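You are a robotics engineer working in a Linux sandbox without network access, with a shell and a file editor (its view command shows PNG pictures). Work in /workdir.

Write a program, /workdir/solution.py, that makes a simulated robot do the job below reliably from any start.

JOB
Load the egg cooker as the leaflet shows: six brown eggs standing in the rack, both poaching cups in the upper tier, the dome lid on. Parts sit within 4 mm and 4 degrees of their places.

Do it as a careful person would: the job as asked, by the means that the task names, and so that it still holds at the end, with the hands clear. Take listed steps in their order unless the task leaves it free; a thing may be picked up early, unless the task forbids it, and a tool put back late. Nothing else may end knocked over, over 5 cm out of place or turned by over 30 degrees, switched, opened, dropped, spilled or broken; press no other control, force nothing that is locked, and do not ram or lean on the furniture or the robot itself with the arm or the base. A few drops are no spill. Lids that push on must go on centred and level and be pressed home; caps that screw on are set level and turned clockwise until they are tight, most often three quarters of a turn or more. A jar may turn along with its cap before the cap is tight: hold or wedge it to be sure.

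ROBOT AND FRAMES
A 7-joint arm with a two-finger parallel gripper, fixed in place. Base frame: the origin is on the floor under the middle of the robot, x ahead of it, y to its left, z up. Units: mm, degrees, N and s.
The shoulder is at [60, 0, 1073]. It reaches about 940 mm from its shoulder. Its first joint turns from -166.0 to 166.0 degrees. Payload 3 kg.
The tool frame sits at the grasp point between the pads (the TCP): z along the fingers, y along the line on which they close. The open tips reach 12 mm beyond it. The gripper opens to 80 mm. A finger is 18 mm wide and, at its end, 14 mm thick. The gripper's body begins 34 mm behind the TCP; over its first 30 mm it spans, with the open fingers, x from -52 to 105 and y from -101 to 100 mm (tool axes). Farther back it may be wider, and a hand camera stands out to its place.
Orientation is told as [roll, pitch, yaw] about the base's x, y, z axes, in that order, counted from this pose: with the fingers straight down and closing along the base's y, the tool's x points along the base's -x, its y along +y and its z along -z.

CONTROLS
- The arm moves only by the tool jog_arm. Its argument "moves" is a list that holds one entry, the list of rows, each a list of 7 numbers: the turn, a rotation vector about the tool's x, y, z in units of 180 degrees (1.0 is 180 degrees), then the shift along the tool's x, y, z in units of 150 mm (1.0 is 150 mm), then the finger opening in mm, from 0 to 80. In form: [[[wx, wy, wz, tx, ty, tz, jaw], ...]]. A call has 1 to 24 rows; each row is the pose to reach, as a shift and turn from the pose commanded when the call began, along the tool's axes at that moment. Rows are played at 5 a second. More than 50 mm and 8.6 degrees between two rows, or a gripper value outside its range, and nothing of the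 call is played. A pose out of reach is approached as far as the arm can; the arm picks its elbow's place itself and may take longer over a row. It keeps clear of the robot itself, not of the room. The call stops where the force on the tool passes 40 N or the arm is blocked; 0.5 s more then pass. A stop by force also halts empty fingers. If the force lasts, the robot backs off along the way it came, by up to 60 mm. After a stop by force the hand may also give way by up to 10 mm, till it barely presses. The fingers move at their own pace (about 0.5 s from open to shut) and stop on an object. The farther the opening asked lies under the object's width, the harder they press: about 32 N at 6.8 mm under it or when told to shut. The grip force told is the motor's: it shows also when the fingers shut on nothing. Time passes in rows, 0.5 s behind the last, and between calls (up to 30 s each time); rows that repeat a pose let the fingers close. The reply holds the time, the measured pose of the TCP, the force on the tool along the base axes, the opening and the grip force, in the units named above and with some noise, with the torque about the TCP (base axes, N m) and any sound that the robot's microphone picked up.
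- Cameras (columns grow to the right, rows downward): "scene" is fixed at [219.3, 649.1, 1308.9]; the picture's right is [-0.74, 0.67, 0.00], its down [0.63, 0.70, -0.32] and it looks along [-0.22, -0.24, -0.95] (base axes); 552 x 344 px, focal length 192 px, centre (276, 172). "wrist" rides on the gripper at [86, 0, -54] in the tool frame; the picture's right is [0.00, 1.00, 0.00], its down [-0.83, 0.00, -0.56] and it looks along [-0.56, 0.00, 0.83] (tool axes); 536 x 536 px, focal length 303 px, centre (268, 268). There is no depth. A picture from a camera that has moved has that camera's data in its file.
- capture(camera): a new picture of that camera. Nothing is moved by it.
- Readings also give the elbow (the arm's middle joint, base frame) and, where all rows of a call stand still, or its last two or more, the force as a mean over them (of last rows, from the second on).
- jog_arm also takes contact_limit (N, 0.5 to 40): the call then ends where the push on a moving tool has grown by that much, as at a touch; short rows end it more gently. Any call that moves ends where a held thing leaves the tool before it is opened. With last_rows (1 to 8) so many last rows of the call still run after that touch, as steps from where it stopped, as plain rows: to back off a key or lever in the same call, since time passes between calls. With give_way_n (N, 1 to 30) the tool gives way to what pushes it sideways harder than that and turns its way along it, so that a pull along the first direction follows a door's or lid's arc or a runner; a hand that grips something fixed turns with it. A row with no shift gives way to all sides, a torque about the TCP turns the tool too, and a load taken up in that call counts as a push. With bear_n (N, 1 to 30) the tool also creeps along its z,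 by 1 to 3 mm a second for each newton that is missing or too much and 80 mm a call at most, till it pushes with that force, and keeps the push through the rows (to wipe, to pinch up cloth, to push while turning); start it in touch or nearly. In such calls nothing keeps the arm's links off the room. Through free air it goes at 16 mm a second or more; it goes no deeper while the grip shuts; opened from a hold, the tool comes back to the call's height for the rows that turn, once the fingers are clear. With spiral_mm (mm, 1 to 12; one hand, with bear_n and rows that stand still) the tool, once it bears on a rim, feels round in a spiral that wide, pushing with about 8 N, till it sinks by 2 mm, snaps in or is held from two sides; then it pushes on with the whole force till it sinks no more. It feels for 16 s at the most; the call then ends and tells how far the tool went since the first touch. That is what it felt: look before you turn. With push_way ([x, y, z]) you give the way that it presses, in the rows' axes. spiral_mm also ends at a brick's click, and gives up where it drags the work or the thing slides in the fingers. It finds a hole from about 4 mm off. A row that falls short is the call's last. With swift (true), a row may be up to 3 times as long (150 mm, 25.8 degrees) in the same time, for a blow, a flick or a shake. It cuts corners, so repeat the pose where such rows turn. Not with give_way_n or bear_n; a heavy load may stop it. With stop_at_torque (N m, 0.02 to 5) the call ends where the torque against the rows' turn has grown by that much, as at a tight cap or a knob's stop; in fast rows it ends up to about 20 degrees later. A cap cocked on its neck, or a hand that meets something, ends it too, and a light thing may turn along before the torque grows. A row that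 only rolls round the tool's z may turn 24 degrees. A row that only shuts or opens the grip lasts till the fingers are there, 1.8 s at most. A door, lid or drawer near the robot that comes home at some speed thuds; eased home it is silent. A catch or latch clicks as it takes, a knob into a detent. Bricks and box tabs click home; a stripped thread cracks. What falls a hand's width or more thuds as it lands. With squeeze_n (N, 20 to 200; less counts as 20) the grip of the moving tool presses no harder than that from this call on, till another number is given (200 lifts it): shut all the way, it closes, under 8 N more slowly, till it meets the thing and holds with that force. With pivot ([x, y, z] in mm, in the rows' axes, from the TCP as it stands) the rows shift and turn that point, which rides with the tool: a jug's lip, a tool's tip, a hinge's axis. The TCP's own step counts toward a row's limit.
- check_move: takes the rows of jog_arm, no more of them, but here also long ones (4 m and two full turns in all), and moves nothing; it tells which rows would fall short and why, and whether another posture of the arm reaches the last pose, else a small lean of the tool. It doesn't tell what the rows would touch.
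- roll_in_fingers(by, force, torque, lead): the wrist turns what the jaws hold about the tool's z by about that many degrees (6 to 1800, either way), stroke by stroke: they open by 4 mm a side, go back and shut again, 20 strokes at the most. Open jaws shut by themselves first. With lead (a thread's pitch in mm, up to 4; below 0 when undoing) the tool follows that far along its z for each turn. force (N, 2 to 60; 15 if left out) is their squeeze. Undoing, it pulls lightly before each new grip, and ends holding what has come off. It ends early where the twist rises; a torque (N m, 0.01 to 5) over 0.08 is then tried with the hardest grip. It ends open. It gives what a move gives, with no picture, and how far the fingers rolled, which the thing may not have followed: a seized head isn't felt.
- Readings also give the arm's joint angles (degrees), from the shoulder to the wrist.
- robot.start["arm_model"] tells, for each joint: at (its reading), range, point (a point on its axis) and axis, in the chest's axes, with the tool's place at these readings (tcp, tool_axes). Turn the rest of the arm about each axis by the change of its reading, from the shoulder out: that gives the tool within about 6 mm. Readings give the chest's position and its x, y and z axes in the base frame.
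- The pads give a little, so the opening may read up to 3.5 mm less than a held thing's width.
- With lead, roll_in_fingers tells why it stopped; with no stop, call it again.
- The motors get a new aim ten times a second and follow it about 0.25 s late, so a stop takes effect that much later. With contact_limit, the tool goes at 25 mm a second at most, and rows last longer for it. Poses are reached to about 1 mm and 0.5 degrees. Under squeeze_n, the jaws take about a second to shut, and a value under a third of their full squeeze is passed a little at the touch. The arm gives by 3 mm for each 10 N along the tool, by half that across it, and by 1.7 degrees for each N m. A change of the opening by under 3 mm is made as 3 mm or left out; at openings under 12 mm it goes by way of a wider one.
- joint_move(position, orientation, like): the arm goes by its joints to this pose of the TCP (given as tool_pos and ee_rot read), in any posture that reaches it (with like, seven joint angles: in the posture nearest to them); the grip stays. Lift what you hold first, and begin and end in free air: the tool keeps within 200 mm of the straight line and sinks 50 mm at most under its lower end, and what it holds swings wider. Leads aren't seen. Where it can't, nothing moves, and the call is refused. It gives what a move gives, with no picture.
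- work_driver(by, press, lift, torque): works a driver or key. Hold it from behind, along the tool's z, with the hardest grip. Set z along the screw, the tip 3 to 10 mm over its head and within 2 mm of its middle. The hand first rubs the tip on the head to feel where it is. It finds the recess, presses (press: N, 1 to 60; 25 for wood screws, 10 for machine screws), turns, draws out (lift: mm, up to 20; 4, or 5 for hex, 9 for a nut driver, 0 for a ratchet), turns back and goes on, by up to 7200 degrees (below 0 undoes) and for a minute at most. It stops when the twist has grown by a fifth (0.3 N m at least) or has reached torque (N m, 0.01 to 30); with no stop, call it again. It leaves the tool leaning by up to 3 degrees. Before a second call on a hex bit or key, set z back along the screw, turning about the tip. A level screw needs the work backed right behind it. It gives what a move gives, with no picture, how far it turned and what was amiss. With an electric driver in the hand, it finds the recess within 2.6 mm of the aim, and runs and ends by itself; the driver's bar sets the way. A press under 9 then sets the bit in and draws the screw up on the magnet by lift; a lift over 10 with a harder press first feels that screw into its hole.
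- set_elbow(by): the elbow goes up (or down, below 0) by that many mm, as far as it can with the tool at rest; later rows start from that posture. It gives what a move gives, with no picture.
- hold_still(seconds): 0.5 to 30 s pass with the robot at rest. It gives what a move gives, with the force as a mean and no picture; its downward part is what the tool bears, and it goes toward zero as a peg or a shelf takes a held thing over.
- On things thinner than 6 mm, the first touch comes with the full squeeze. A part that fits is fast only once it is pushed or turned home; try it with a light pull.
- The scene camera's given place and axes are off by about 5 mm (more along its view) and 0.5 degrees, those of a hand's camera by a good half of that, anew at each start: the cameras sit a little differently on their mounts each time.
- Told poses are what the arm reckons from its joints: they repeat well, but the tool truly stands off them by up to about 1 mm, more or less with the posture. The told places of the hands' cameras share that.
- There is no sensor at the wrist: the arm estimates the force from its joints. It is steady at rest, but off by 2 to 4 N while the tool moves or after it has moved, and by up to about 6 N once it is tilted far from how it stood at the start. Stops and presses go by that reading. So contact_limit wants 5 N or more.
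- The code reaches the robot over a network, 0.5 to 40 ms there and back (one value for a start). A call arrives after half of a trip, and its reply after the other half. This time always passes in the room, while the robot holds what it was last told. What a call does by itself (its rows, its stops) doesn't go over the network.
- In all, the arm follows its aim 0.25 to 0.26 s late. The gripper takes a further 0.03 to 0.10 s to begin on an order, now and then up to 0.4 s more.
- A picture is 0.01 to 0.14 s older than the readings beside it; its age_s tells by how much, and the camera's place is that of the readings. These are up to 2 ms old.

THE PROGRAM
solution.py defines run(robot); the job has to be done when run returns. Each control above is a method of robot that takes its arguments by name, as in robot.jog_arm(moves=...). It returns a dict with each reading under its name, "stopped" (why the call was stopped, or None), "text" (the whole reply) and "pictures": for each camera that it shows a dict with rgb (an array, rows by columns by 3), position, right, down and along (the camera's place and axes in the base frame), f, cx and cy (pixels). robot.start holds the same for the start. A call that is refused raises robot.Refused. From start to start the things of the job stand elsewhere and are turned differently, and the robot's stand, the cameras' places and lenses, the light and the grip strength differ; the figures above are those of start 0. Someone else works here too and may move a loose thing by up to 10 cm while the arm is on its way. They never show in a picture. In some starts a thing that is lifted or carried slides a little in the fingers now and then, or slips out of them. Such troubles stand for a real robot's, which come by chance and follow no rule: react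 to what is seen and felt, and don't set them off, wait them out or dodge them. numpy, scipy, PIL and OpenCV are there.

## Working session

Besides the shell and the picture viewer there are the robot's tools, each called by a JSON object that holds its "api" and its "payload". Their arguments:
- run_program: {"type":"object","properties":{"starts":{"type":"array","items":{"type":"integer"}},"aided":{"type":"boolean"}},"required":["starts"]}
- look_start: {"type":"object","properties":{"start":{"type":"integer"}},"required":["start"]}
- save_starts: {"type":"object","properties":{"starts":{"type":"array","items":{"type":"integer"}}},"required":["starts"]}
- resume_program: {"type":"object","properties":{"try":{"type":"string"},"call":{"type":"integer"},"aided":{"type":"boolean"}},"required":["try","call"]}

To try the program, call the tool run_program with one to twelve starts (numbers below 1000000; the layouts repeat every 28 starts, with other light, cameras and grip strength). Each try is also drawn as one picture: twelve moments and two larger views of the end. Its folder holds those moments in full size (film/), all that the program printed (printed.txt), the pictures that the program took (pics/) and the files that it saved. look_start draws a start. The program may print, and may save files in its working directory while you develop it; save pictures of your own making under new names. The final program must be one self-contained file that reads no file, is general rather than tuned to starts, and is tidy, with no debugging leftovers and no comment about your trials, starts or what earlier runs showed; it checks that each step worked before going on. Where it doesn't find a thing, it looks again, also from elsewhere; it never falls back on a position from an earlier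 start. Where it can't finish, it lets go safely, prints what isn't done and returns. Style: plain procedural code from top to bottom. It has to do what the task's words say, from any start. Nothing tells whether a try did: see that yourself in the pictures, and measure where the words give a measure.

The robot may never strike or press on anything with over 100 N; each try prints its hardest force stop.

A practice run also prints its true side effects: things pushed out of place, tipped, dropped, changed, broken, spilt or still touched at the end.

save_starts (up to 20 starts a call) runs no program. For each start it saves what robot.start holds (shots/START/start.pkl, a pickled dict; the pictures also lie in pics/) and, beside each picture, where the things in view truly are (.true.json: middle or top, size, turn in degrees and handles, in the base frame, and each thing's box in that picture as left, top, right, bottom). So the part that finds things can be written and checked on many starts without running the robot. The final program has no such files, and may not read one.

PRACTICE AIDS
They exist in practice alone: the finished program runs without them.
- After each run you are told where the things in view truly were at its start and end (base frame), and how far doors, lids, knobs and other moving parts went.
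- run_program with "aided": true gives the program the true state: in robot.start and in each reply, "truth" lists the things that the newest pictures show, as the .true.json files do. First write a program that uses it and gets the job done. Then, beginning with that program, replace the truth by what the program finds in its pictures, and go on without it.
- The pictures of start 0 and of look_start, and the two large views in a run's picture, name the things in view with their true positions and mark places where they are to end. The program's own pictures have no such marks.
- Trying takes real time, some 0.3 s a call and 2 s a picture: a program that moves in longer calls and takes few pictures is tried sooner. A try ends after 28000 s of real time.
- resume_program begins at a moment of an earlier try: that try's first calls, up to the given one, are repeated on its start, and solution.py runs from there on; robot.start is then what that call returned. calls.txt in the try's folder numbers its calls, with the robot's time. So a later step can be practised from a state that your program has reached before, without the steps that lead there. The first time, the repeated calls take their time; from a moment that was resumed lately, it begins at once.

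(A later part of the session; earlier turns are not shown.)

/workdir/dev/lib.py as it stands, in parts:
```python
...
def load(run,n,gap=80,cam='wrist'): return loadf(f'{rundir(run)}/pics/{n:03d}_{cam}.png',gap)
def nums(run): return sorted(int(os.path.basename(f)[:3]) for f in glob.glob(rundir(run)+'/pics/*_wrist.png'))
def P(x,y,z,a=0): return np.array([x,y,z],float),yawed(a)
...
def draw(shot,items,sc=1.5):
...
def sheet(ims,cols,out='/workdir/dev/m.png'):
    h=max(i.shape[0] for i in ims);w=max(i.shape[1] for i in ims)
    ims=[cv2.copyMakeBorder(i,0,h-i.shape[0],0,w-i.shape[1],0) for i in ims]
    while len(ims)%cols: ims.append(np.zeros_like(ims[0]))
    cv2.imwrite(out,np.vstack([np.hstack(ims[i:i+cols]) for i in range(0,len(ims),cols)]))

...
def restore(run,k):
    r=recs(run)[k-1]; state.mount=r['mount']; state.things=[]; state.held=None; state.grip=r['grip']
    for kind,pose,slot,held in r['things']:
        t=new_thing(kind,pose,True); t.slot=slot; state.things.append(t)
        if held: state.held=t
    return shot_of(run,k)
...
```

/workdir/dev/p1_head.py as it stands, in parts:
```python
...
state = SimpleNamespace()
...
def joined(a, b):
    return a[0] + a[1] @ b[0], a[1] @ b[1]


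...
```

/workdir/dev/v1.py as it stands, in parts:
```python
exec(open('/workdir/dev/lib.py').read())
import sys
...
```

View /workdir/dev/m.png

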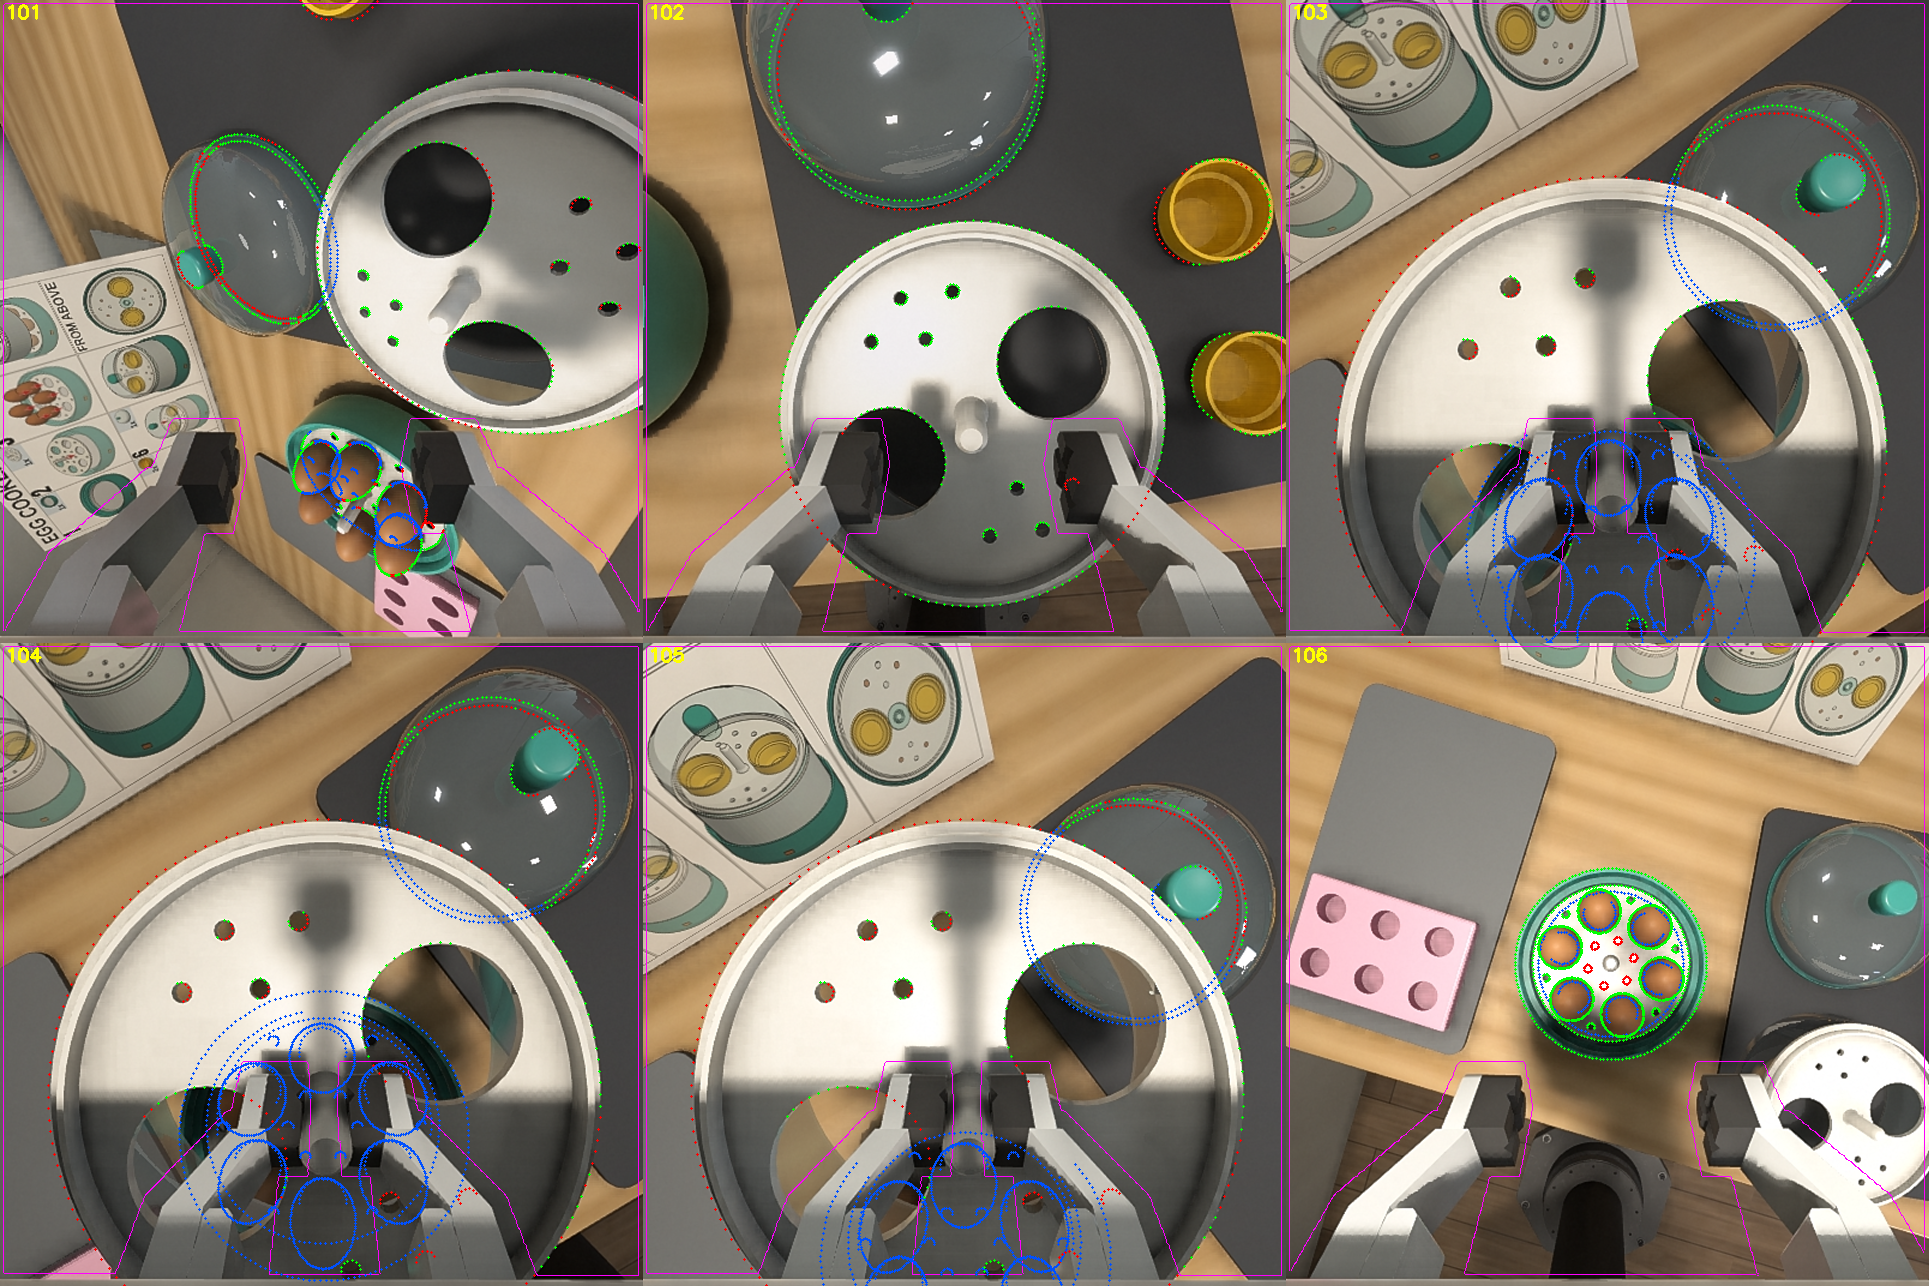

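```bash
cd /workdir; for s in 6 3; do echo == $s; awk '/study tier/{exit} {print}' runs/015_start$s/log.txt | grep -v support | sed -e 's/yaw -\?[0-9.]* tilt/tilt/; s/yaw - //' | cut -c1-170; done
```

```text
== 6
  28.4 #6 calib [ 1.33 -2.44 -4.4  -0.48  0.09 -0.09] [349.7 582.8 740.2] tilt(0.0 -0.0) ERR (0.7 -0.2 0.2) yaw 42.0 truetilt 0
  48.8 #8 survey ['rack', 'egg', 'tier', 'cup', 'lid'] [('rack', [276.0, 846.0, 749.0]), ('egg', [200.0, 694.0, 783.0]), ('egg', [117.0, 785.0, 783.0]), ('egg', [71.0, 74
  61.1 #10 lamp True [349.7 582.8 740.2] tilt(0.0 -0.0) ERR (0.7 -0.2 0.2) yaw -0.3 truetilt 0 share 0.90
  72.0 #12 study rack 0 (75, 34) [276.5 846.3 748.5] tilt(-0.1 -0.2) ERR (0.5 0.3 1.0) yaw 0.3 truetilt 0 share 0.98 
  77.4 #12   lower 0.7 [-0.3 -0.2  0.7] [0.0, -2.2, 2.5] spin 179
  85.5 #14   grip rack [-19.    0.   27.9] [349.7 582.4 811.1] tilt(-0.2 -0.2) ERR (0.6 0.3 0.6) yaw 0.4 truetilt 0 share 0.90 gap 11.1
  89.8 #14   lower -0.1 [ 0.6  0.5 -0.1] [-1.6, -0.4, 1.5] spin 185
 103.9 #16 study rack 0 (65, 34) [350.3 583.1 784.4] tilt(-0.1 -0.1) ERR (0.2 0.0 0.9) yaw -0.4 truetilt 0 share 0.80 MISFIT 0.7 0.2
 116.3 #18 study egg 0 (355, 0) [200.5 693.8 783.4] tilt(1.3 1.6) ERR (0.5 -0.2 0.4) truetilt 2 share 1.00 
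 123.0 #18   lower 0.4 [0.  0.6 0.4] [-2.0, -0.4, 1.5] spin 96
 136.4 #20   grip egg [-0.1 -0.2  1.8] [399.5 598.2 831.9] tilt(0.0 -0.1) ERR (0.5 0.2 -0.1) truetilt 1 share 0.82 gap 39.3
 142.1 #20   lower -0.7 [-0.1  0.1 -0.7] [-1.0, -0.8, 2.5] spin -42
 174.0 #25 study egg 0 (200, 0) [400.1 599.0 807.1] tilt(0.9 -0.0) ERR (0.1 -0.0 0.1) truetilt 1 share 0.77 MISFIT 0.5 0.9
 187.2 #27 study egg 60 (305, 0) [154.9 653.0 782.9] tilt(1.8 1.7) ERR (0.9 -0.0 -0.1) truetilt 2 share 1.00 
 192.2 #27   lower 0.4 [0.5 0.  0.4] [-1.7, -0.9, 0.0] spin 43
 201.0 #29   grip egg [-1.5  0.2  2.5] [360.8 634.8 831.2] tilt(-2.1 0.1) ERR (-0.2 0.8 -0.8) truetilt 2 share 0.70 gap 40.1
 206.0 #29   lower -1.4 [ 0.2  0.4 -1.4] [-2.4, -1.2, 1.5] spin 33
 237.9 #34 study egg 60 (275, 0) [362.1 633.2 806.9] tilt(0.5 0.4) ERR (0.1 0.2 -0.1) truetilt 1 share 0.86 MISFIT 1.0 0.7
 246.1 #36 study egg 120 (355, 0) [158.8 740.7 782.9] tilt(1.4 1.6) ERR (0.8 -0.3 -0.1) truetilt 2 share 1.00 
 254.8 #36   lower -0.0 [ 0.3  0.3 -0. ] [-0.7, -1.1, 0.9] spin 93
 263.5 #38   grip egg [-3.1 -0.2  2.6] [309.5 618.4 831.6] tilt(-12.1 5.0) ERR (-2.5 1.4 -1.4) truetilt 1 share 0.81 gap 39.3
 267.2 #39   grip egg [-3.1 -0.2  2.8] [312.3 616.8 832.3] tilt(-0.2 0.1) ERR (-2.7 0.8 -1.7) truetilt 11 share 0.93 gap 39.3
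 271.2 #39   lower -2.1 [-1.   1.  -2.1] [-1.3, -1.3, 1.2] spin 90
 302.4 #44 study egg 120 (340, 12) [314.6 617.1 806.8] tilt(11.7 -3.1) ERR (0.6 0.1 -0.2) truetilt 12 share 0.91 MISFIT 2.2 12.1
 307.8 #44   lower -0.3 [ 0.3 -0.2 -0.3] [-0.5, -1.7, 0.2] spin 93
 315.4 #46   grip egg [-0.7 -0.1  0.9] [313.0 618.5 832.1] tilt(-0.2 -0.5) ERR (-0.0 -0.5 0.1) truetilt 1 share 0.95 gap 39.3
 319.5 #46   lower -0.8 [ 0.3  0.3 -0.8] [-2.0, -1.0, 1.8] spin 92
 351.6 #51 study egg 120 (335, 0) [312.8 619.0 807.1] tilt(0.9 0.4) ERR (0.8 0.0 0.1) truetilt 0 share 0.94 MISFIT 0.6 1.0
 360.8 #53 study egg 180 (310, 0) [113.2 699.1 782.8] tilt(1.2 1.2) ERR (0.2 0.1 -0.2) truetilt 2 share 0.99 
 365.7 #53   lower 0.2 [-0.2  0.2  0.2] [-0.8, -1.3, 0.6] spin 44
 376.8 #55   grip egg [ 0.2 -0.1  1.2] [301.2 568.9 832.2] tilt(-0.2 0.2) ERR (0.2 -0.1 0.2) truetilt 2 share 0.88 gap 40.3
 382.6 #55   lower -0.5 [-0.  -0.2 -0.5] [-1.8, -0.9, 2.2] spin -28
 414.3 #60 study egg 180 (215, 0) [300.9 568.5 807.0] tilt(0.6 -0.7) ERR (-0.1 -0.5 -0.0) truetilt 1 share 0.90 MISFIT 0.3 0.9
 423.6 #62 study egg 240 (25, 0) [116.6 787.0 783.0] tilt(1.1 1.2) ERR (0.6 -0.0 0.0) truetilt 2 share 1.00 
 430.6 #62   lower -0.0 [ 0.5  0.1 -0. ] [-1.2, -1.3, 0.9] spin 119
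 442.5 #64   grip egg [-0.3 -0.3  0.7] [338.8 532.8 832.0] tilt(-0.1 -0.1) ERR (0.8 -0.2 0.0) truetilt 1 share 1.00 gap 39.3
 446.4 #64   lower -0.5 [ 0.3  0.1 -0.5] [-1.7, -1.1, 2.3] spin 31
 478.3 #69 study egg 240 (275, 0) [339.1 533.0 806.8] tilt(1.9 -1.0) ERR (0.1 0.0 -0.2) truetilt 2 share 0.84 MISFIT 0.6 2.2
 487.0 #71 study egg 300 (315, 0) [71.1 744.8 782.8] tilt(1.9 0.8) ERR (0.1 -0.2 -0.2) truetilt 2 share 0.97 
 492.1 #71   lower -0.2 [ 0.2  0.1 -0.2] [-0.5, -1.0, 0.5] spin 46
 502.0 #73   grip egg [0.  0.2 5.1] [388.4 547.3 833.0] tilt(0.3 -0.6) ERR (0.4 -0.7 0.0) truetilt 2 share 0.82 gap 39.9
 506.1 #73   lower -0.0 [-0.5 -0.1 -0. ] [-1.7, -0.7, 0.6] spin 147
 529.6 #78 study egg 300 (245, 0) [388.6 547.7 807.1] tilt(-3.8 -2.7) ERR (0.6 -0.3 0.1) truetilt 4 share 0.81 MISFIT 0.5 4.6
 536.5 #78   lower 0.4 [-0.1 -0.4  0.4] [-1.9, -0.4, 0.1] spin 6
 545.0 #80   grip egg [-1.4  0.3  5.2] [390.2 549.1 832.9] tilt(11.5 8.2) ERR (1.2 0.1 0.9) truetilt 1 share 0.66 gap 39.1
 549.1 #81   grip egg [-3.5  0.   8.1] [391.9 549.1 829.6] tilt(-3.0 -2.9) ERR (3.9 2.1 -1.4) truetilt 14 share 0.87 gap 39.1
 550.7 #82   grip egg [-3.5 -0.   8.1] [389.0 548.9 832.6] tilt(0.1 -0.1) ERR (4.0 1.9 -1.4) truetilt 10 share 0.85 gap 39.1
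 556.7 #82   lower -0.6 [ 0.7  0.8 -0.6] [-0.4, -0.8, 0.9] spin -32
 584.8 #87 study egg 300 (205, 0) [387.2 549.4 807.0] tilt(-0.3 -4.4) ERR (0.2 0.4 0.0) truetilt 4 share 0.92 MISFIT 2.2 4.4
 590.2 #87   lower -0.4 [-0.3 -0.3 -0.4] [-0.3, -2.6, 1.5] spin -34
 605.5 #89   grip egg [-1.4  0.1  6.7] [387.0 548.8 830.7] tilt(-1.1 0.9) ERR (-0.0 -1.2 -1.3) truetilt 1 share 0.76 gap 39.3
 613.3 #89   lower -1.2 [-0.1 -0.4 -1.2] [-1.3, -2.7, 0.2] spin 190
 635.1 #94 study egg 300 (205, 0) [387.2 549.9 807.2] tilt(1.1 -3.7) ERR (0.2 -0.1 0.2) truetilt 2 share 0.98 MISFIT 0.1 3.9
 640.3 #94   lower 0.4 [-0.3 -0.3  0.4] [-1.0, -1.0, 0.4] spin -34
 646.8 #96   grip egg [-3.5 -0.2  8.4] [390.2 551.5 829.3] tilt(5.7 1.9) ERR (3.2 0.5 -2.7) truetilt 1 share 0.71 gap 39.9
 649.4 #97   grip egg [-3.5  0.1  8. ] [387.3 551.1 832.3] tilt(-0.6 1.6) ERR (3.3 1.1 -1.7) truetilt 6 share 0.93 gap 39.9
 653.8 #97   lower -2.1 [ 0.8  0.2 -2.1] [-1.4, -1.9, 2.1] spin -34
 682.4 #102 study egg 300 (200, 12) [384.7 548.3 807.5] tilt(-4.5 -7.0) ERR (0.7 0.3 0.5) truetilt 7 share 0.90 MISFIT 3.3 8.3
 689.7 #102   lower -0.1 [-0.2  0.1 -0.1] [-1.5, -1.6, 0.7] spin -39
 705.1 #104   grip egg [-2.2  0.2  7.9] [386.0 548.6 829.0] tilt(2.7 5.1) ERR (-0.0 -0.4 -3.0) truetilt 1 share 0.66 gap 39.7
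 707.9 #105   grip egg [-2.1 -0.2  7.4] [385.2 549.4 833.7] tilt(-4.4 -0.3) ERR (0.2 -0.6 -2.3) truetilt 5 share 0.73 gap 39.7
 710.6 #106   grip egg [-4.7 -0.4  9.2] [384.7 548.4 829.5] tilt(-3.6 -5.8) ERR (-1.3 -2.6 -4.5) truetilt 6 share 0.73 gap 39.7
 713.7 #107   grip egg [-4.7 -0.4  9. ] [386.7 550.0 832.3] tilt(-0.4 0.2) ERR (-1.3 -3.0 -3.7) truetilt 6 share 0.76 gap 39.7
 718.1 #107   lower -1.5 [ 0.5  0.1 -1.5] [-0.9, -1.2, -0.5] spin 188
 740.2 #112 study egg 300 (205, 0) [386.8 549.4 807.2] tilt(4.8 -6.1) ERR (-0.2 -0.6 0.2) truetilt 7 share 0.91 MISFIT 0.6 7.8
 747.2 #112   lower 0.1 [0.3 0.5 0.1] [-1.4, -0.5, 0.2] spin -34
 760.5 #114   grip egg [0.4 0.1 5.8] [386.8 550.1 831.8] tilt(-0.3 0.2) ERR (0.8 0.1 -0.2) truetilt 1 share 0.75 gap 39.3
 764.5 #114   lower -0.4 [ 0.  -0.2 -0.4] [-1.1, -1.9, -0.7] spin 146
 786.6 #119 study egg 300 (205, 0) [386.6 549.8 807.0] tilt(1.8 -2.0) ERR (0.6 -0.2 0.0) truetilt 1 share 0.95 MISFIT 0.4 2.6
 826.9 #130 study egg 120 (245, 0) [310.9 621.5 807.2] tilt(3.0 1.9) ERR (0.9 0.5 0.2) truetilt 3 share 0.88 MISFIT 0.3 3.5
 834.0 #130   lower 0.3 [-0.3 -0.1  0.3] [-1.8, -0.1, 0.9] spin -3
 840.6 #132   grip egg [0.6 0.  5.5] [309.8 620.7 832.8] tilt(-2.4 -5.1) ERR (-0.2 -1.3 0.8) truetilt 2 share 0.73 gap 39.3
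 843.3 #133   grip egg [0.6 0.2 5.5] [310.9 620.6 832.8] tilt(-0.8 0.4) ERR (-0.1 -0.4 0.8) truetilt 6 share 0.79 gap 39.3
 847.5 #133   lower 0.4 [0.2 0.  0.4] [-2.8, -1.6, 0.8] spin -0
 875.6 #138 study egg 120 (245, 0) [311.0 622.0 807.0] tilt(2.4 6.1) ERR (-0.0 0.0 -0.0) truetilt 6 share 0.90 MISFIT 0.9 6.5
 881.0 #138   lower 0.3 [0.3 0.2 0.3] [-1.4, -2.3, 2.0] spin -3
 887.7 #140   grip egg [ 1.  -0.1  5.2] [310.3 620.5 832.6] tilt(-1.3 -5.0) ERR (0.3 -0.5 0.6) truetilt 1 share 0.72 gap 39.5
 890.7 #141   grip egg [1.  0.1 5.2] [310.5 621.0 832.9] tilt(-1.1 0.4) ERR (0.5 -1.0 0.9) truetilt 5 share 0.79 gap 39.5
 894.9 #141   lower 0.2 [-0.1 -0.1  0.2] [-1.4, -1.2, 1.3] spin 0
 922.9 #146 study egg 120 (250, 0) [310.9 621.8 807.2] tilt(1.9 4.2) ERR (0.9 -0.2 0.2) truetilt 4 share 0.90 MISFIT 0.8 4.6
 928.0 #146   lower 0.3 [-0.2 -0.   0.3] [-1.8, -1.1, 0.8] spin 2
 934.6 #148   grip egg [0.6 0.1 4.5] [309.9 620.5 833.1] tilt(-1.3 -4.8) ERR (-0.1 -0.5 0.1) truetilt 1 share 0.64 gap 39.5
 937.1 #149   grip egg [0.6 0.2 4.4] [310.3 621.0 832.3] tilt(-0.8 0.0) ERR (0.3 -0.0 0.3) truetilt 5 share 0.84 gap 39.5
 941.4 #149   lower 0.2 [0.1 0.2 0.2] [-1.1, -2.5, 2.1] spin 2
 969.5 #154 study egg 120 (245, 0) [310.6 621.7 807.5] tilt(1.4 4.6) ERR (0.6 -0.3 0.5) truetilt 5 share 0.90 MISFIT 0.6 4.8
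 975.0 #154   lower 0.5 [-0.2  0.1  0.5] [-2.2, -1.5, 2.1] spin -3
 981.6 #156   grip egg [-0.8  0.   5.6] [310.1 621.5 831.7] tilt(0.1 -0.1) ERR (1.1 0.5 -0.3) truetilt 1 share 0.66 gap 39.5
 988.4 #156   lower -0.8 [-0.2  0.4 -0.8] [-2.3, -0.8, 3.2] spin 1
1016.6 #161 study egg 120 (250, 0) [309.7 620.7 807.1] tilt(-0.2 0.7) ERR (0.7 -0.3 0.1) truetilt 1 share 0.89 MISFIT 0.5 0.7
1037.1 #167 inspect rack 0 [348.0 585.5 784.2] tilt(-0.2 -0.0) ERR (-0.0 -0.5 0.7) yaw 0.2 truetilt 0 MISFIT 3.2 0.5
1037.1 #167 inspect egg 0 [397.4 601.0 807.1] tilt(-1.5 0.5) ERR (0.4 0.0 0.1) truetilt 2 MISFIT 0.4 1.6
1037.1 #167 inspect egg 240 [336.7 534.8 807.0] tilt(2.1 -1.1) ERR (0.7 -0.2 0.0) truetilt 2 MISFIT 0.2 2.4
1037.1 #167 inspect egg 300 [386.1 550.1 806.9] tilt(1.0 -0.4) ERR (0.1 0.1 -0.1) truetilt 1 MISFIT 0.3 1.1
1037.1 #167 inspect egg 60 [359.7 636.1 807.1] tilt(0.9 1.1) ERR (0.7 0.1 0.1) truetilt 1 MISFIT 0.2 1.4
1037.1 #167 inspect egg 120 [309.8 620.6 807.3] tilt(-0.3 -0.6) ERR (0.8 -0.4 0.3) truetilt 1 MISFIT 0.3 0.7
1037.1 #167 inspect egg 180 [298.4 570.0 807.1] tilt(1.3 -0.9) ERR (0.4 0.0 0.1) truetilt 1 MISFIT 0.2 1.6
== 3
  27.4 #6 calib [-0.39 -1.04  0.44  0.1  -0.28  0.12] [378.0 590.7 739.8] tilt(0.0 0.0) ERR (0.0 0.7 -0.2) yaw 44.0 truetilt 0
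  48.4 #8 survey ['rack', 'egg', 'tier', 'cup', 'lid'] [('rack', [296.0, 855.0, 748.0]), ('egg', [225.0, 700.0, 783.0]), ('egg', [95.0, 746.0, 783.0]), ('egg', [181.0, 65
  59.8 #10 lamp True [378.0 590.7 739.8] tilt(-0.0 -0.0) ERR (0.0 0.7 -0.2) yaw -0.3 truetilt 0 share 0.88
  70.4 #12 study rack 0 (75, 42) [297.2 855.1 748.2] tilt(-0.0 -0.1) ERR (0.2 0.1 0.7) yaw 0.1 truetilt 0 share 0.99 
  75.4 #12   lower 0.3 [ 0.2 -0.   0.3] [1.6, 0.3, 1.2] spin 181
  83.6 #14   grip rack [-22.2   0.   25. ] [378.5 590.9 811.5] tilt(0.2 0.2) ERR (0.5 0.0 -0.0) yaw -0.1 truetilt 0 share 0.84 gap 11.6
  87.9 #14   lower 0.2 [0.3 0.4 0.2] [2.0, -0.8, 2.2] spin 183
 101.4 #16 study rack 0 (60, 34) [378.6 591.4 784.3] tilt(-0.1 0.0) ERR (-0.5 0.4 0.8) yaw 0.6 truetilt 0 share 0.76 MISFIT 0.8 0.1
 114.2 #18 study egg 0 (0, 0) [225.7 700.4 782.8] tilt(1.8 1.7) ERR (-0.3 0.4 -0.2) truetilt 2 share 0.99 
 119.2 #18   lower -0.0 [ 0.1 -0.2 -0. ] [1.2, 0.3, 1.1] spin 103
 132.6 #20   grip egg [-0.2 -0.3  1.3] [428.4 604.5 831.6] tilt(-0.1 0.1) ERR (-0.6 0.5 -0.4) truetilt 2 share 0.83 gap 39.2
 136.7 #20   lower -1.1 [ 0.5  0.7 -1.1] [0.3, -0.4, 1.9] spin -43
 161.7 #25 study egg 0 (15, 0) [429.3 605.9 806.5] tilt(1.1 0.3) ERR (0.3 -0.1 -0.5) truetilt 2 share 0.94 MISFIT 1.3 1.1
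 174.1 #27 study egg 60 (305, 0) [181.1 657.9 782.6] tilt(0.6 1.9) ERR (0.1 -0.1 -0.4) truetilt 2 share 1.00 
 179.2 #27   lower 0.1 [-0.1 -0.3  0.1] [1.9, -0.6, 1.9] spin 45
 187.6 #29   grip egg [-0.1  0.1  1.3] [391.6 642.1 832.0] tilt(0.3 0.3) ERR (-0.4 0.1 -1.0) truetilt 1 share 0.78 gap 39.6
 191.6 #29   lower -1.1 [ 0.4  0.1 -1.1] [0.4, 0.5, 3.5] spin 33
 223.7 #34 study egg 60 (275, 0) [392.2 642.1 806.6] tilt(-0.2 0.1) ERR (0.2 0.1 -0.4) truetilt 1 share 0.91 MISFIT 0.8 0.2
 232.1 #36 study egg 120 (0, 0) [182.4 745.3 782.5] tilt(0.9 2.1) ERR (-0.6 0.3 -0.5) truetilt 2 share 1.00 
 237.2 #36   lower -0.4 [-0.1 -0.5 -0.4] [1.0, 0.6, 2.7] spin 99
 245.4 #38   grip egg [-0.5 -0.3  1.5] [341.5 629.0 830.8] tilt(1.1 -1.4) ERR (-0.5 0.0 -1.2) truetilt 1 share 0.69 gap 39.2
 252.2 #38   lower -1.7 [-0.7  0.2 -1.7] [1.1, -1.1, 1.3] spin 88
 283.1 #43 study egg 120 (335, 0) [342.0 628.4 806.7] tilt(-1.4 2.1) ERR (0.0 0.4 -0.3) truetilt 3 share 0.82 MISFIT 0.6 2.5
 290.0 #43   lower -0.2 [ 0.1 -0.2 -0.2] [2.1, 0.5, 1.5] spin 89
 296.4 #45   grip egg [-3.2 -0.3  2.5] [339.2 630.5 830.1] tilt(-10.7 3.7) ERR (-2.8 1.5 -1.9) truetilt 1 share 0.73 gap 39.4
 300.5 #46   grip egg [-3.2 -0.3  2.6] [342.0 628.4 832.2] tilt(0.2 -0.0) ERR (-3.0 1.4 -1.8) truetilt 11 share 0.91 gap 39.4
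 308.2 #46   lower -0.1 [ 0.   0.6 -0.1] [0.8, 1.2, 0.9] spin 89
 340.5 #51 study egg 120 (340, 12) [344.0 627.5 806.3] tilt(11.0 -3.9) ERR (0.0 0.5 -0.7) truetilt 11 share 0.93 MISFIT 2.3 11.7
 349.4 #51   lower 0.0 [-0.3  0.   0. ] [3.0, 0.5, 1.5] spin 94
 356.8 #53   grip egg [-0.1 -0.1  1.5] [343.0 628.5 831.6] tilt(-0.3 -0.3) ERR (-1.0 0.5 -1.4) truetilt 0 share 0.98 gap 39.8
 360.6 #53   lower -1.4 [-0.5  0.3 -1.4] [3.5, -0.6, 1.8] spin 91
 392.1 #58 study egg 120 (335, 0) [342.9 628.8 806.9] tilt(0.6 0.6) ERR (-0.1 -0.2 -0.1) truetilt 0 share 0.86 MISFIT 0.4 0.9
 403.1 #60 study egg 180 (310, 0) [137.7 702.4 782.6] tilt(0.7 2.1) ERR (-0.3 0.4 -0.4) truetilt 2 share 0.99 
 408.2 #60   lower -0.5 [ 0.1 -0.  -0.5] [3.1, 1.4, 2.9] spin 46
 419.2 #62   grip egg [-0.2  0.4  0.6] [329.3 579.0 832.0] tilt(-1.3 1.8) ERR (-0.7 0.0 -0.0) truetilt 1 share 0.87 gap 40.0
 425.1 #62   lower -0.6 [ 0.4  0.1 -0.6] [3.4, -0.9, 2.2] spin -35
 456.6 #67 study egg 180 (210, 0) [328.9 578.6 806.8] tilt(0.7 -2.1) ERR (-0.1 0.6 -0.2) truetilt 1 share 0.95 MISFIT 0.5 2.3
 466.0 #69 study egg 240 (25, 0) [139.1 790.3 782.6] tilt(1.4 1.3) ERR (0.1 0.3 -0.4) truetilt 1 share 1.00 
 472.9 #69   lower 0.5 [0.6 0.2 0.5] [1.7, 0.5, 1.3] spin 121
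 484.3 #71   grip egg [-0.6 -0.2  6. ] [365.1 541.1 827.7] tilt(-0.1 -0.0) ERR (0.1 3.1 -4.3) truetilt 3 share 0.80 gap 39.2
 485.7 #72   grip egg [ 1.7 -0.3  2.9] [365.4 538.7 834.8] tilt(0.7 2.7) ERR (0.4 0.7 -1.2) truetilt 3 share 0.98 gap 39.2
 487.3 #73   grip egg [ 1.7 -0.1  3.1] [364.4 541.4 831.9] tilt(-2.2 -0.2) ERR (-0.6 0.4 -1.1) truetilt 1 share 0.77 gap 39.2
 495.1 #73   lower -1.4 [ 0.1  0.5 -1.4] [1.9, -0.3, 2.2] spin 33
 526.8 #78 study egg 240 (270, 0) [364.9 541.9 806.8] tilt(2.8 0.1) ERR (-0.1 -0.1 -0.2) truetilt 3 share 0.90 MISFIT 0.5 2.8
 531.9 #78   lower -0.4 [ 0.5  0.1 -0.4] [1.3, 0.3, 1.4] spin 29
 538.2 #80   grip egg [-0.1 -0.   0.9] [364.6 541.6 831.8] tilt(-1.4 -0.2) ERR (0.6 0.6 -0.2) truetilt 1 share 0.98 gap 39.4
 542.3 #80   lower -1.0 [-0.3  0.5 -1. ] [2.0, -0.1, 3.0] spin 32
 574.4 #85 study egg 240 (270, 0) [364.6 542.0 806.6] tilt(1.0 0.0) ERR (-0.4 -0.0 -0.4) truetilt 1 share 0.97 MISFIT 0.8 1.0
 585.9 #87 study egg 300 (310, 0) [94.6 747.0 782.4] tilt(2.7 0.1) ERR (-0.4 -0.0 -0.6) truetilt 2 share 0.96 
 590.9 #87   lower 0.4 [ 0.1 -0.   0.4] [2.8, -0.9, 0.9] spin 43
 602.0 #89   grip egg [-0.1  0.2  5.7] [415.2 554.8 832.5] tilt(-0.2 0.4) ERR (0.2 0.8 -0.5) truetilt 3 share 0.83 gap 39.6
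 606.3 #89   lower -0.8 [ 0.4  0.3 -0.8] [1.2, -0.3, 4.0] spin -36
 635.0 #94 study egg 300 (200, 0) [415.2 554.9 806.7] tilt(1.9 0.5) ERR (0.2 -0.1 -0.3) truetilt 2 share 0.96 MISFIT 0.5 1.9
 653.4 #100 inspect rack 0 [378.9 591.8 784.0] tilt(-0.0 -0.1) ERR (-0.1 -0.2 0.5) yaw 0.3 truetilt 0 MISFIT 1.1 1.4
 653.4 #100 inspect egg 0 [429.2 605.0 806.6] tilt(0.1 0.2) ERR (-0.8 -0.0 -0.4) truetilt 1 MISFIT 0.5 0.3
 653.4 #100 inspect egg 300 [415.3 555.1 806.6] tilt(1.4 0.3) ERR (0.3 0.1 -0.4) truetilt 2 MISFIT 0.6 1.5
 653.4 #100 inspect egg 60 [393.0 641.7 806.6] tilt(0.3 0.5) ERR (0.0 -0.3 -0.4) truetilt 1 MISFIT 0.5 0.6
 653.4 #100 inspect egg 120 [342.8 629.0 806.5] tilt(1.3 1.1) ERR (-0.2 -0.0 -0.5) truetilt 1 MISFIT 0.5 1.7
 653.4 #100 inspect egg 180 [328.5 578.9 806.6] tilt(0.2 -0.5) ERR (-0.5 -0.1 -0.4) truetilt 0 MISFIT 0.5 0.6
 653.4 #100 inspect egg 240 [364.8 542.1 806.7] tilt(0.7 0.3) ERR (-0.2 0.1 -0.3) truetilt 1 MISFIT 0.5 0.7
```

```bash
cd /workdir; cat > dev/v2.py <<'E'
exec(open('/workdir/dev/lib.py').read())
import sys
ims=[]
for a in sys.argv[1:]:
    run,k=a.split(':'); k=int(k)
    s=restore(run,k); t=state.held
    p0=joined(s.tool,state.grip)
    im=draw(s,[(t,p0)],2.4)[560:1200,320:960].copy(); cv2.putText(im,a,(5,18),0,.6,(0,255,255),2); ims.append(im)
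sheet(ims,3)
E
python dev/v2.py 015_start6:38 015_start3:45 015_start6:80 015_start6:96 015_start6:132 015_start3:71
```

```text
Traceback (most recent call last):
  File "/workdir/dev/v2.py", line 6, in <module>
    s=restore(run,k); t=state.held
  File "<string>", line 49, in restore
  File "<string>", line 42, in shot_of
FileNotFoundError: [Errno 2] No such file or directory: '/workdir/runs/015_start6/pics/104_wrist.json'
```

View /workdir/dev/m.png

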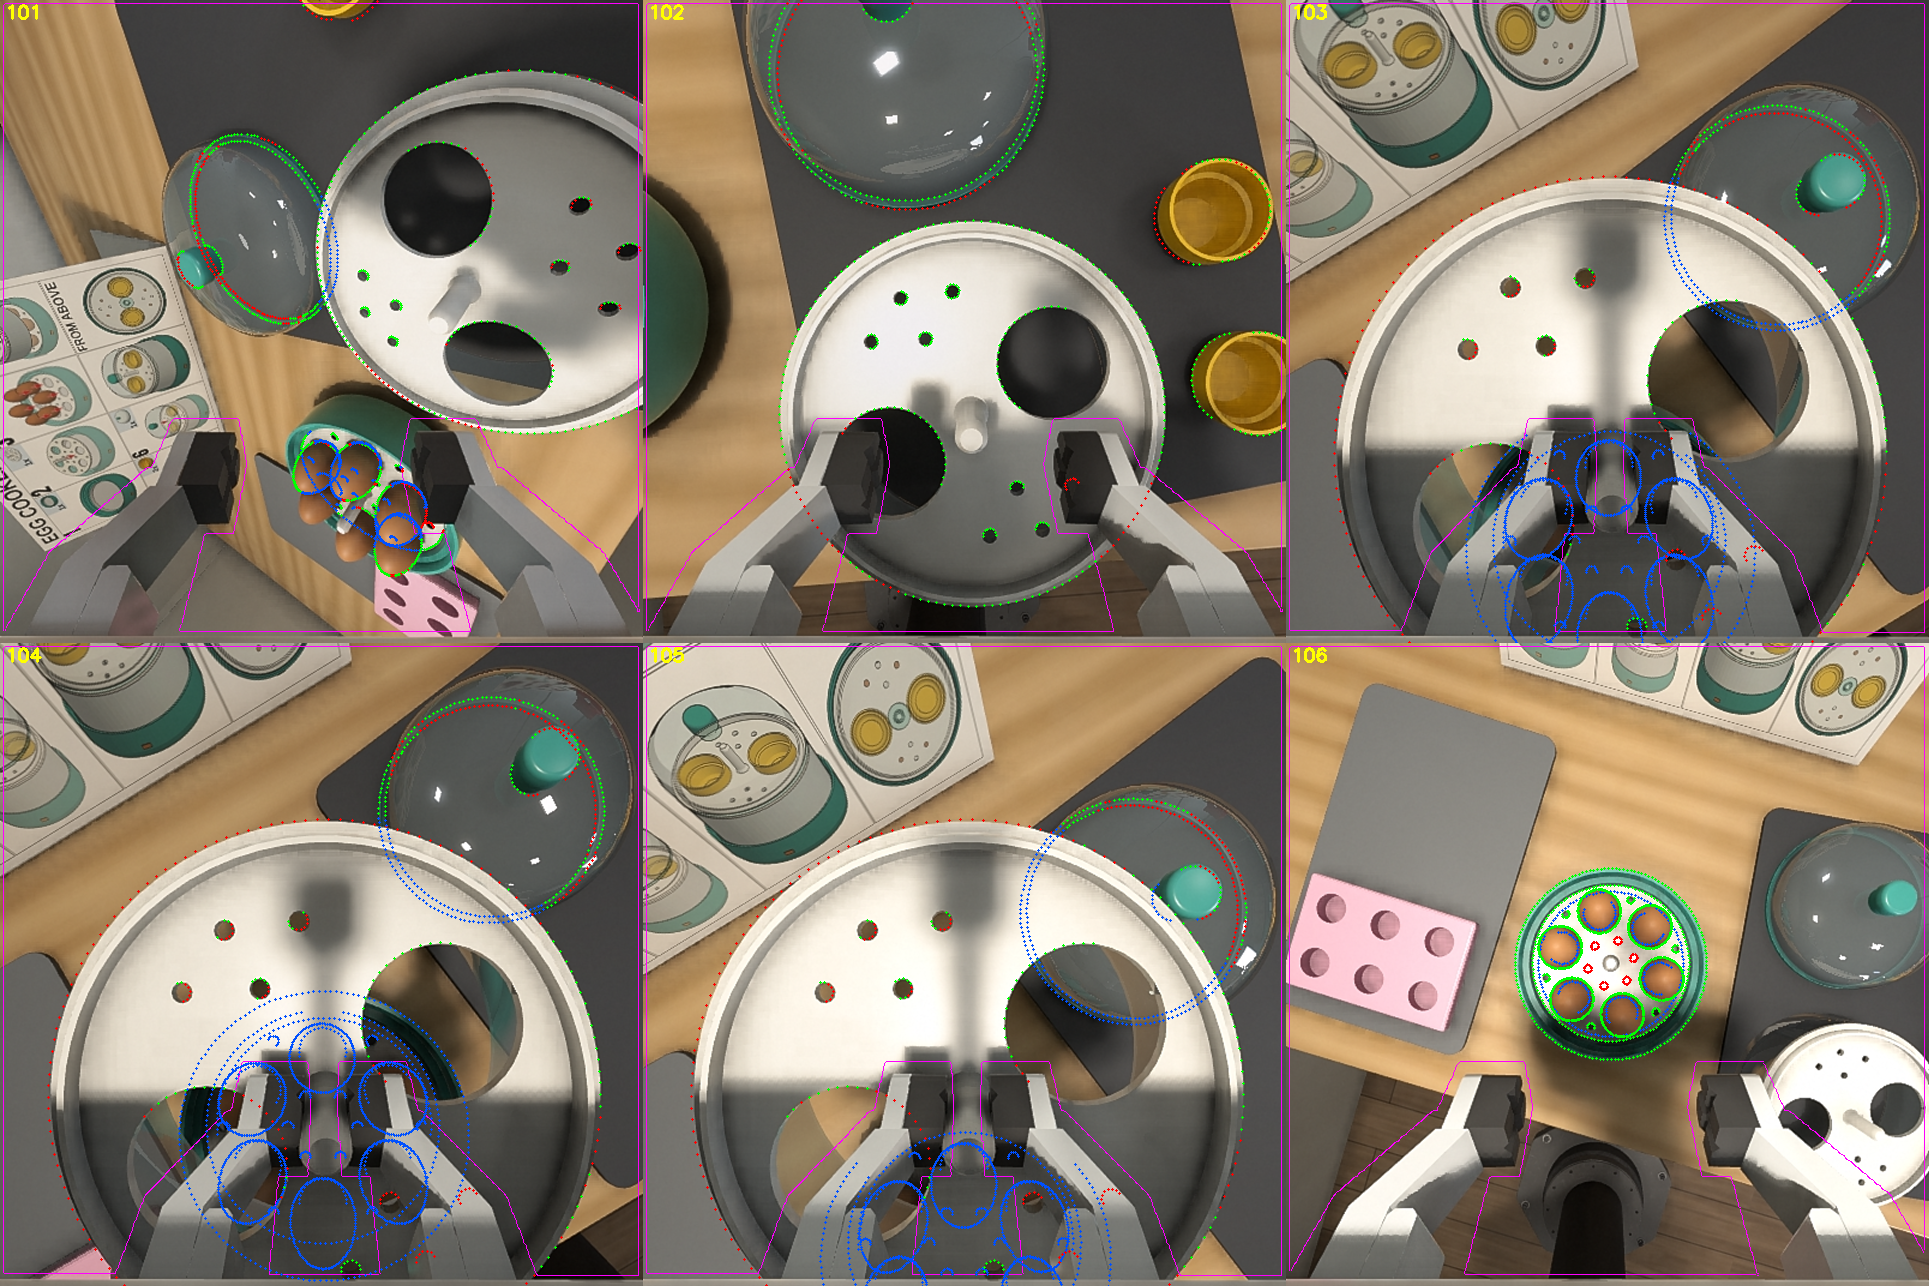

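```bash
cd /workdir; for s in 3 4 5 6; do ls runs/015_start$s/pics/*.png | wc -l; ls runs/015_start$s/pics/*wrist.json | wc -l; done; ls runs/015_start6/pics | head -30; df -h /workdir; du -sh runs; tail -3 runs/015_start6/log.txt
```

```text
214
213
226
225
200
199
288
287
000_scene.json
000_scene.png
000_wrist.json
000_wrist.png
004_wrist.json
004_wrist.png
007_wrist.json
007_wrist.png
009_wrist.json
009_wrist.png
012_wrist.json
012_wrist.png
014_wrist.json
014_wrist.png
017_wrist.json
017_wrist.png
023_wrist.json
023_wrist.png
026_wrist.json
026_wrist.png
030_wrist.json
030_wrist.png
032_wrist.json
032_wrist.png
036_wrist.json
036_wrist.png
039_wrist.json
039_wrist.png
048_wrist.json
048_wrist.png
Filesystem      Size  Used Avail Use% Mounted on
/dev/vda        252G  2.3G   79G   3% /
778M	runs
1676.7 #285   support base False [347.0 581.9 740.2] yaw -42.3 tilt(0.0 -0.0) ERR (-2.0 -2.1 5.1) yaw -0.3 truetilt 0 share 0.04
1684.4 #286   support base False [350.3 581.7 740.2] yaw -42.3 tilt(0.0 -0.1) ERR (1.3 -2.4 17.4) yaw -0.3 truetilt 0 share 0.00
1686.7 #286 end cpu 121
```

```bash
cd /workdir; ls runs/015_start6/pics | sort -n | tail -8; python - <<'E'
import re
p='/workdir/dev/lib.py'; s=open(p).read()
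s=s.replace("int(os.path.basename(f)[:3]) for f","int(os.path.basename(f).split('_')[0]) for f")
open(p,'w').write(s)
E
python dev/v2.py 015_start6:38 015_start3:45 015_start6:80 015_start6:96 015_start6:132 015_start3:71
```

```text
1046_wrist.json
1046_wrist.png
1049_wrist.json
1049_wrist.png
1051_wrist.json
1051_wrist.png
1054_wrist.json
1054_wrist.png
```

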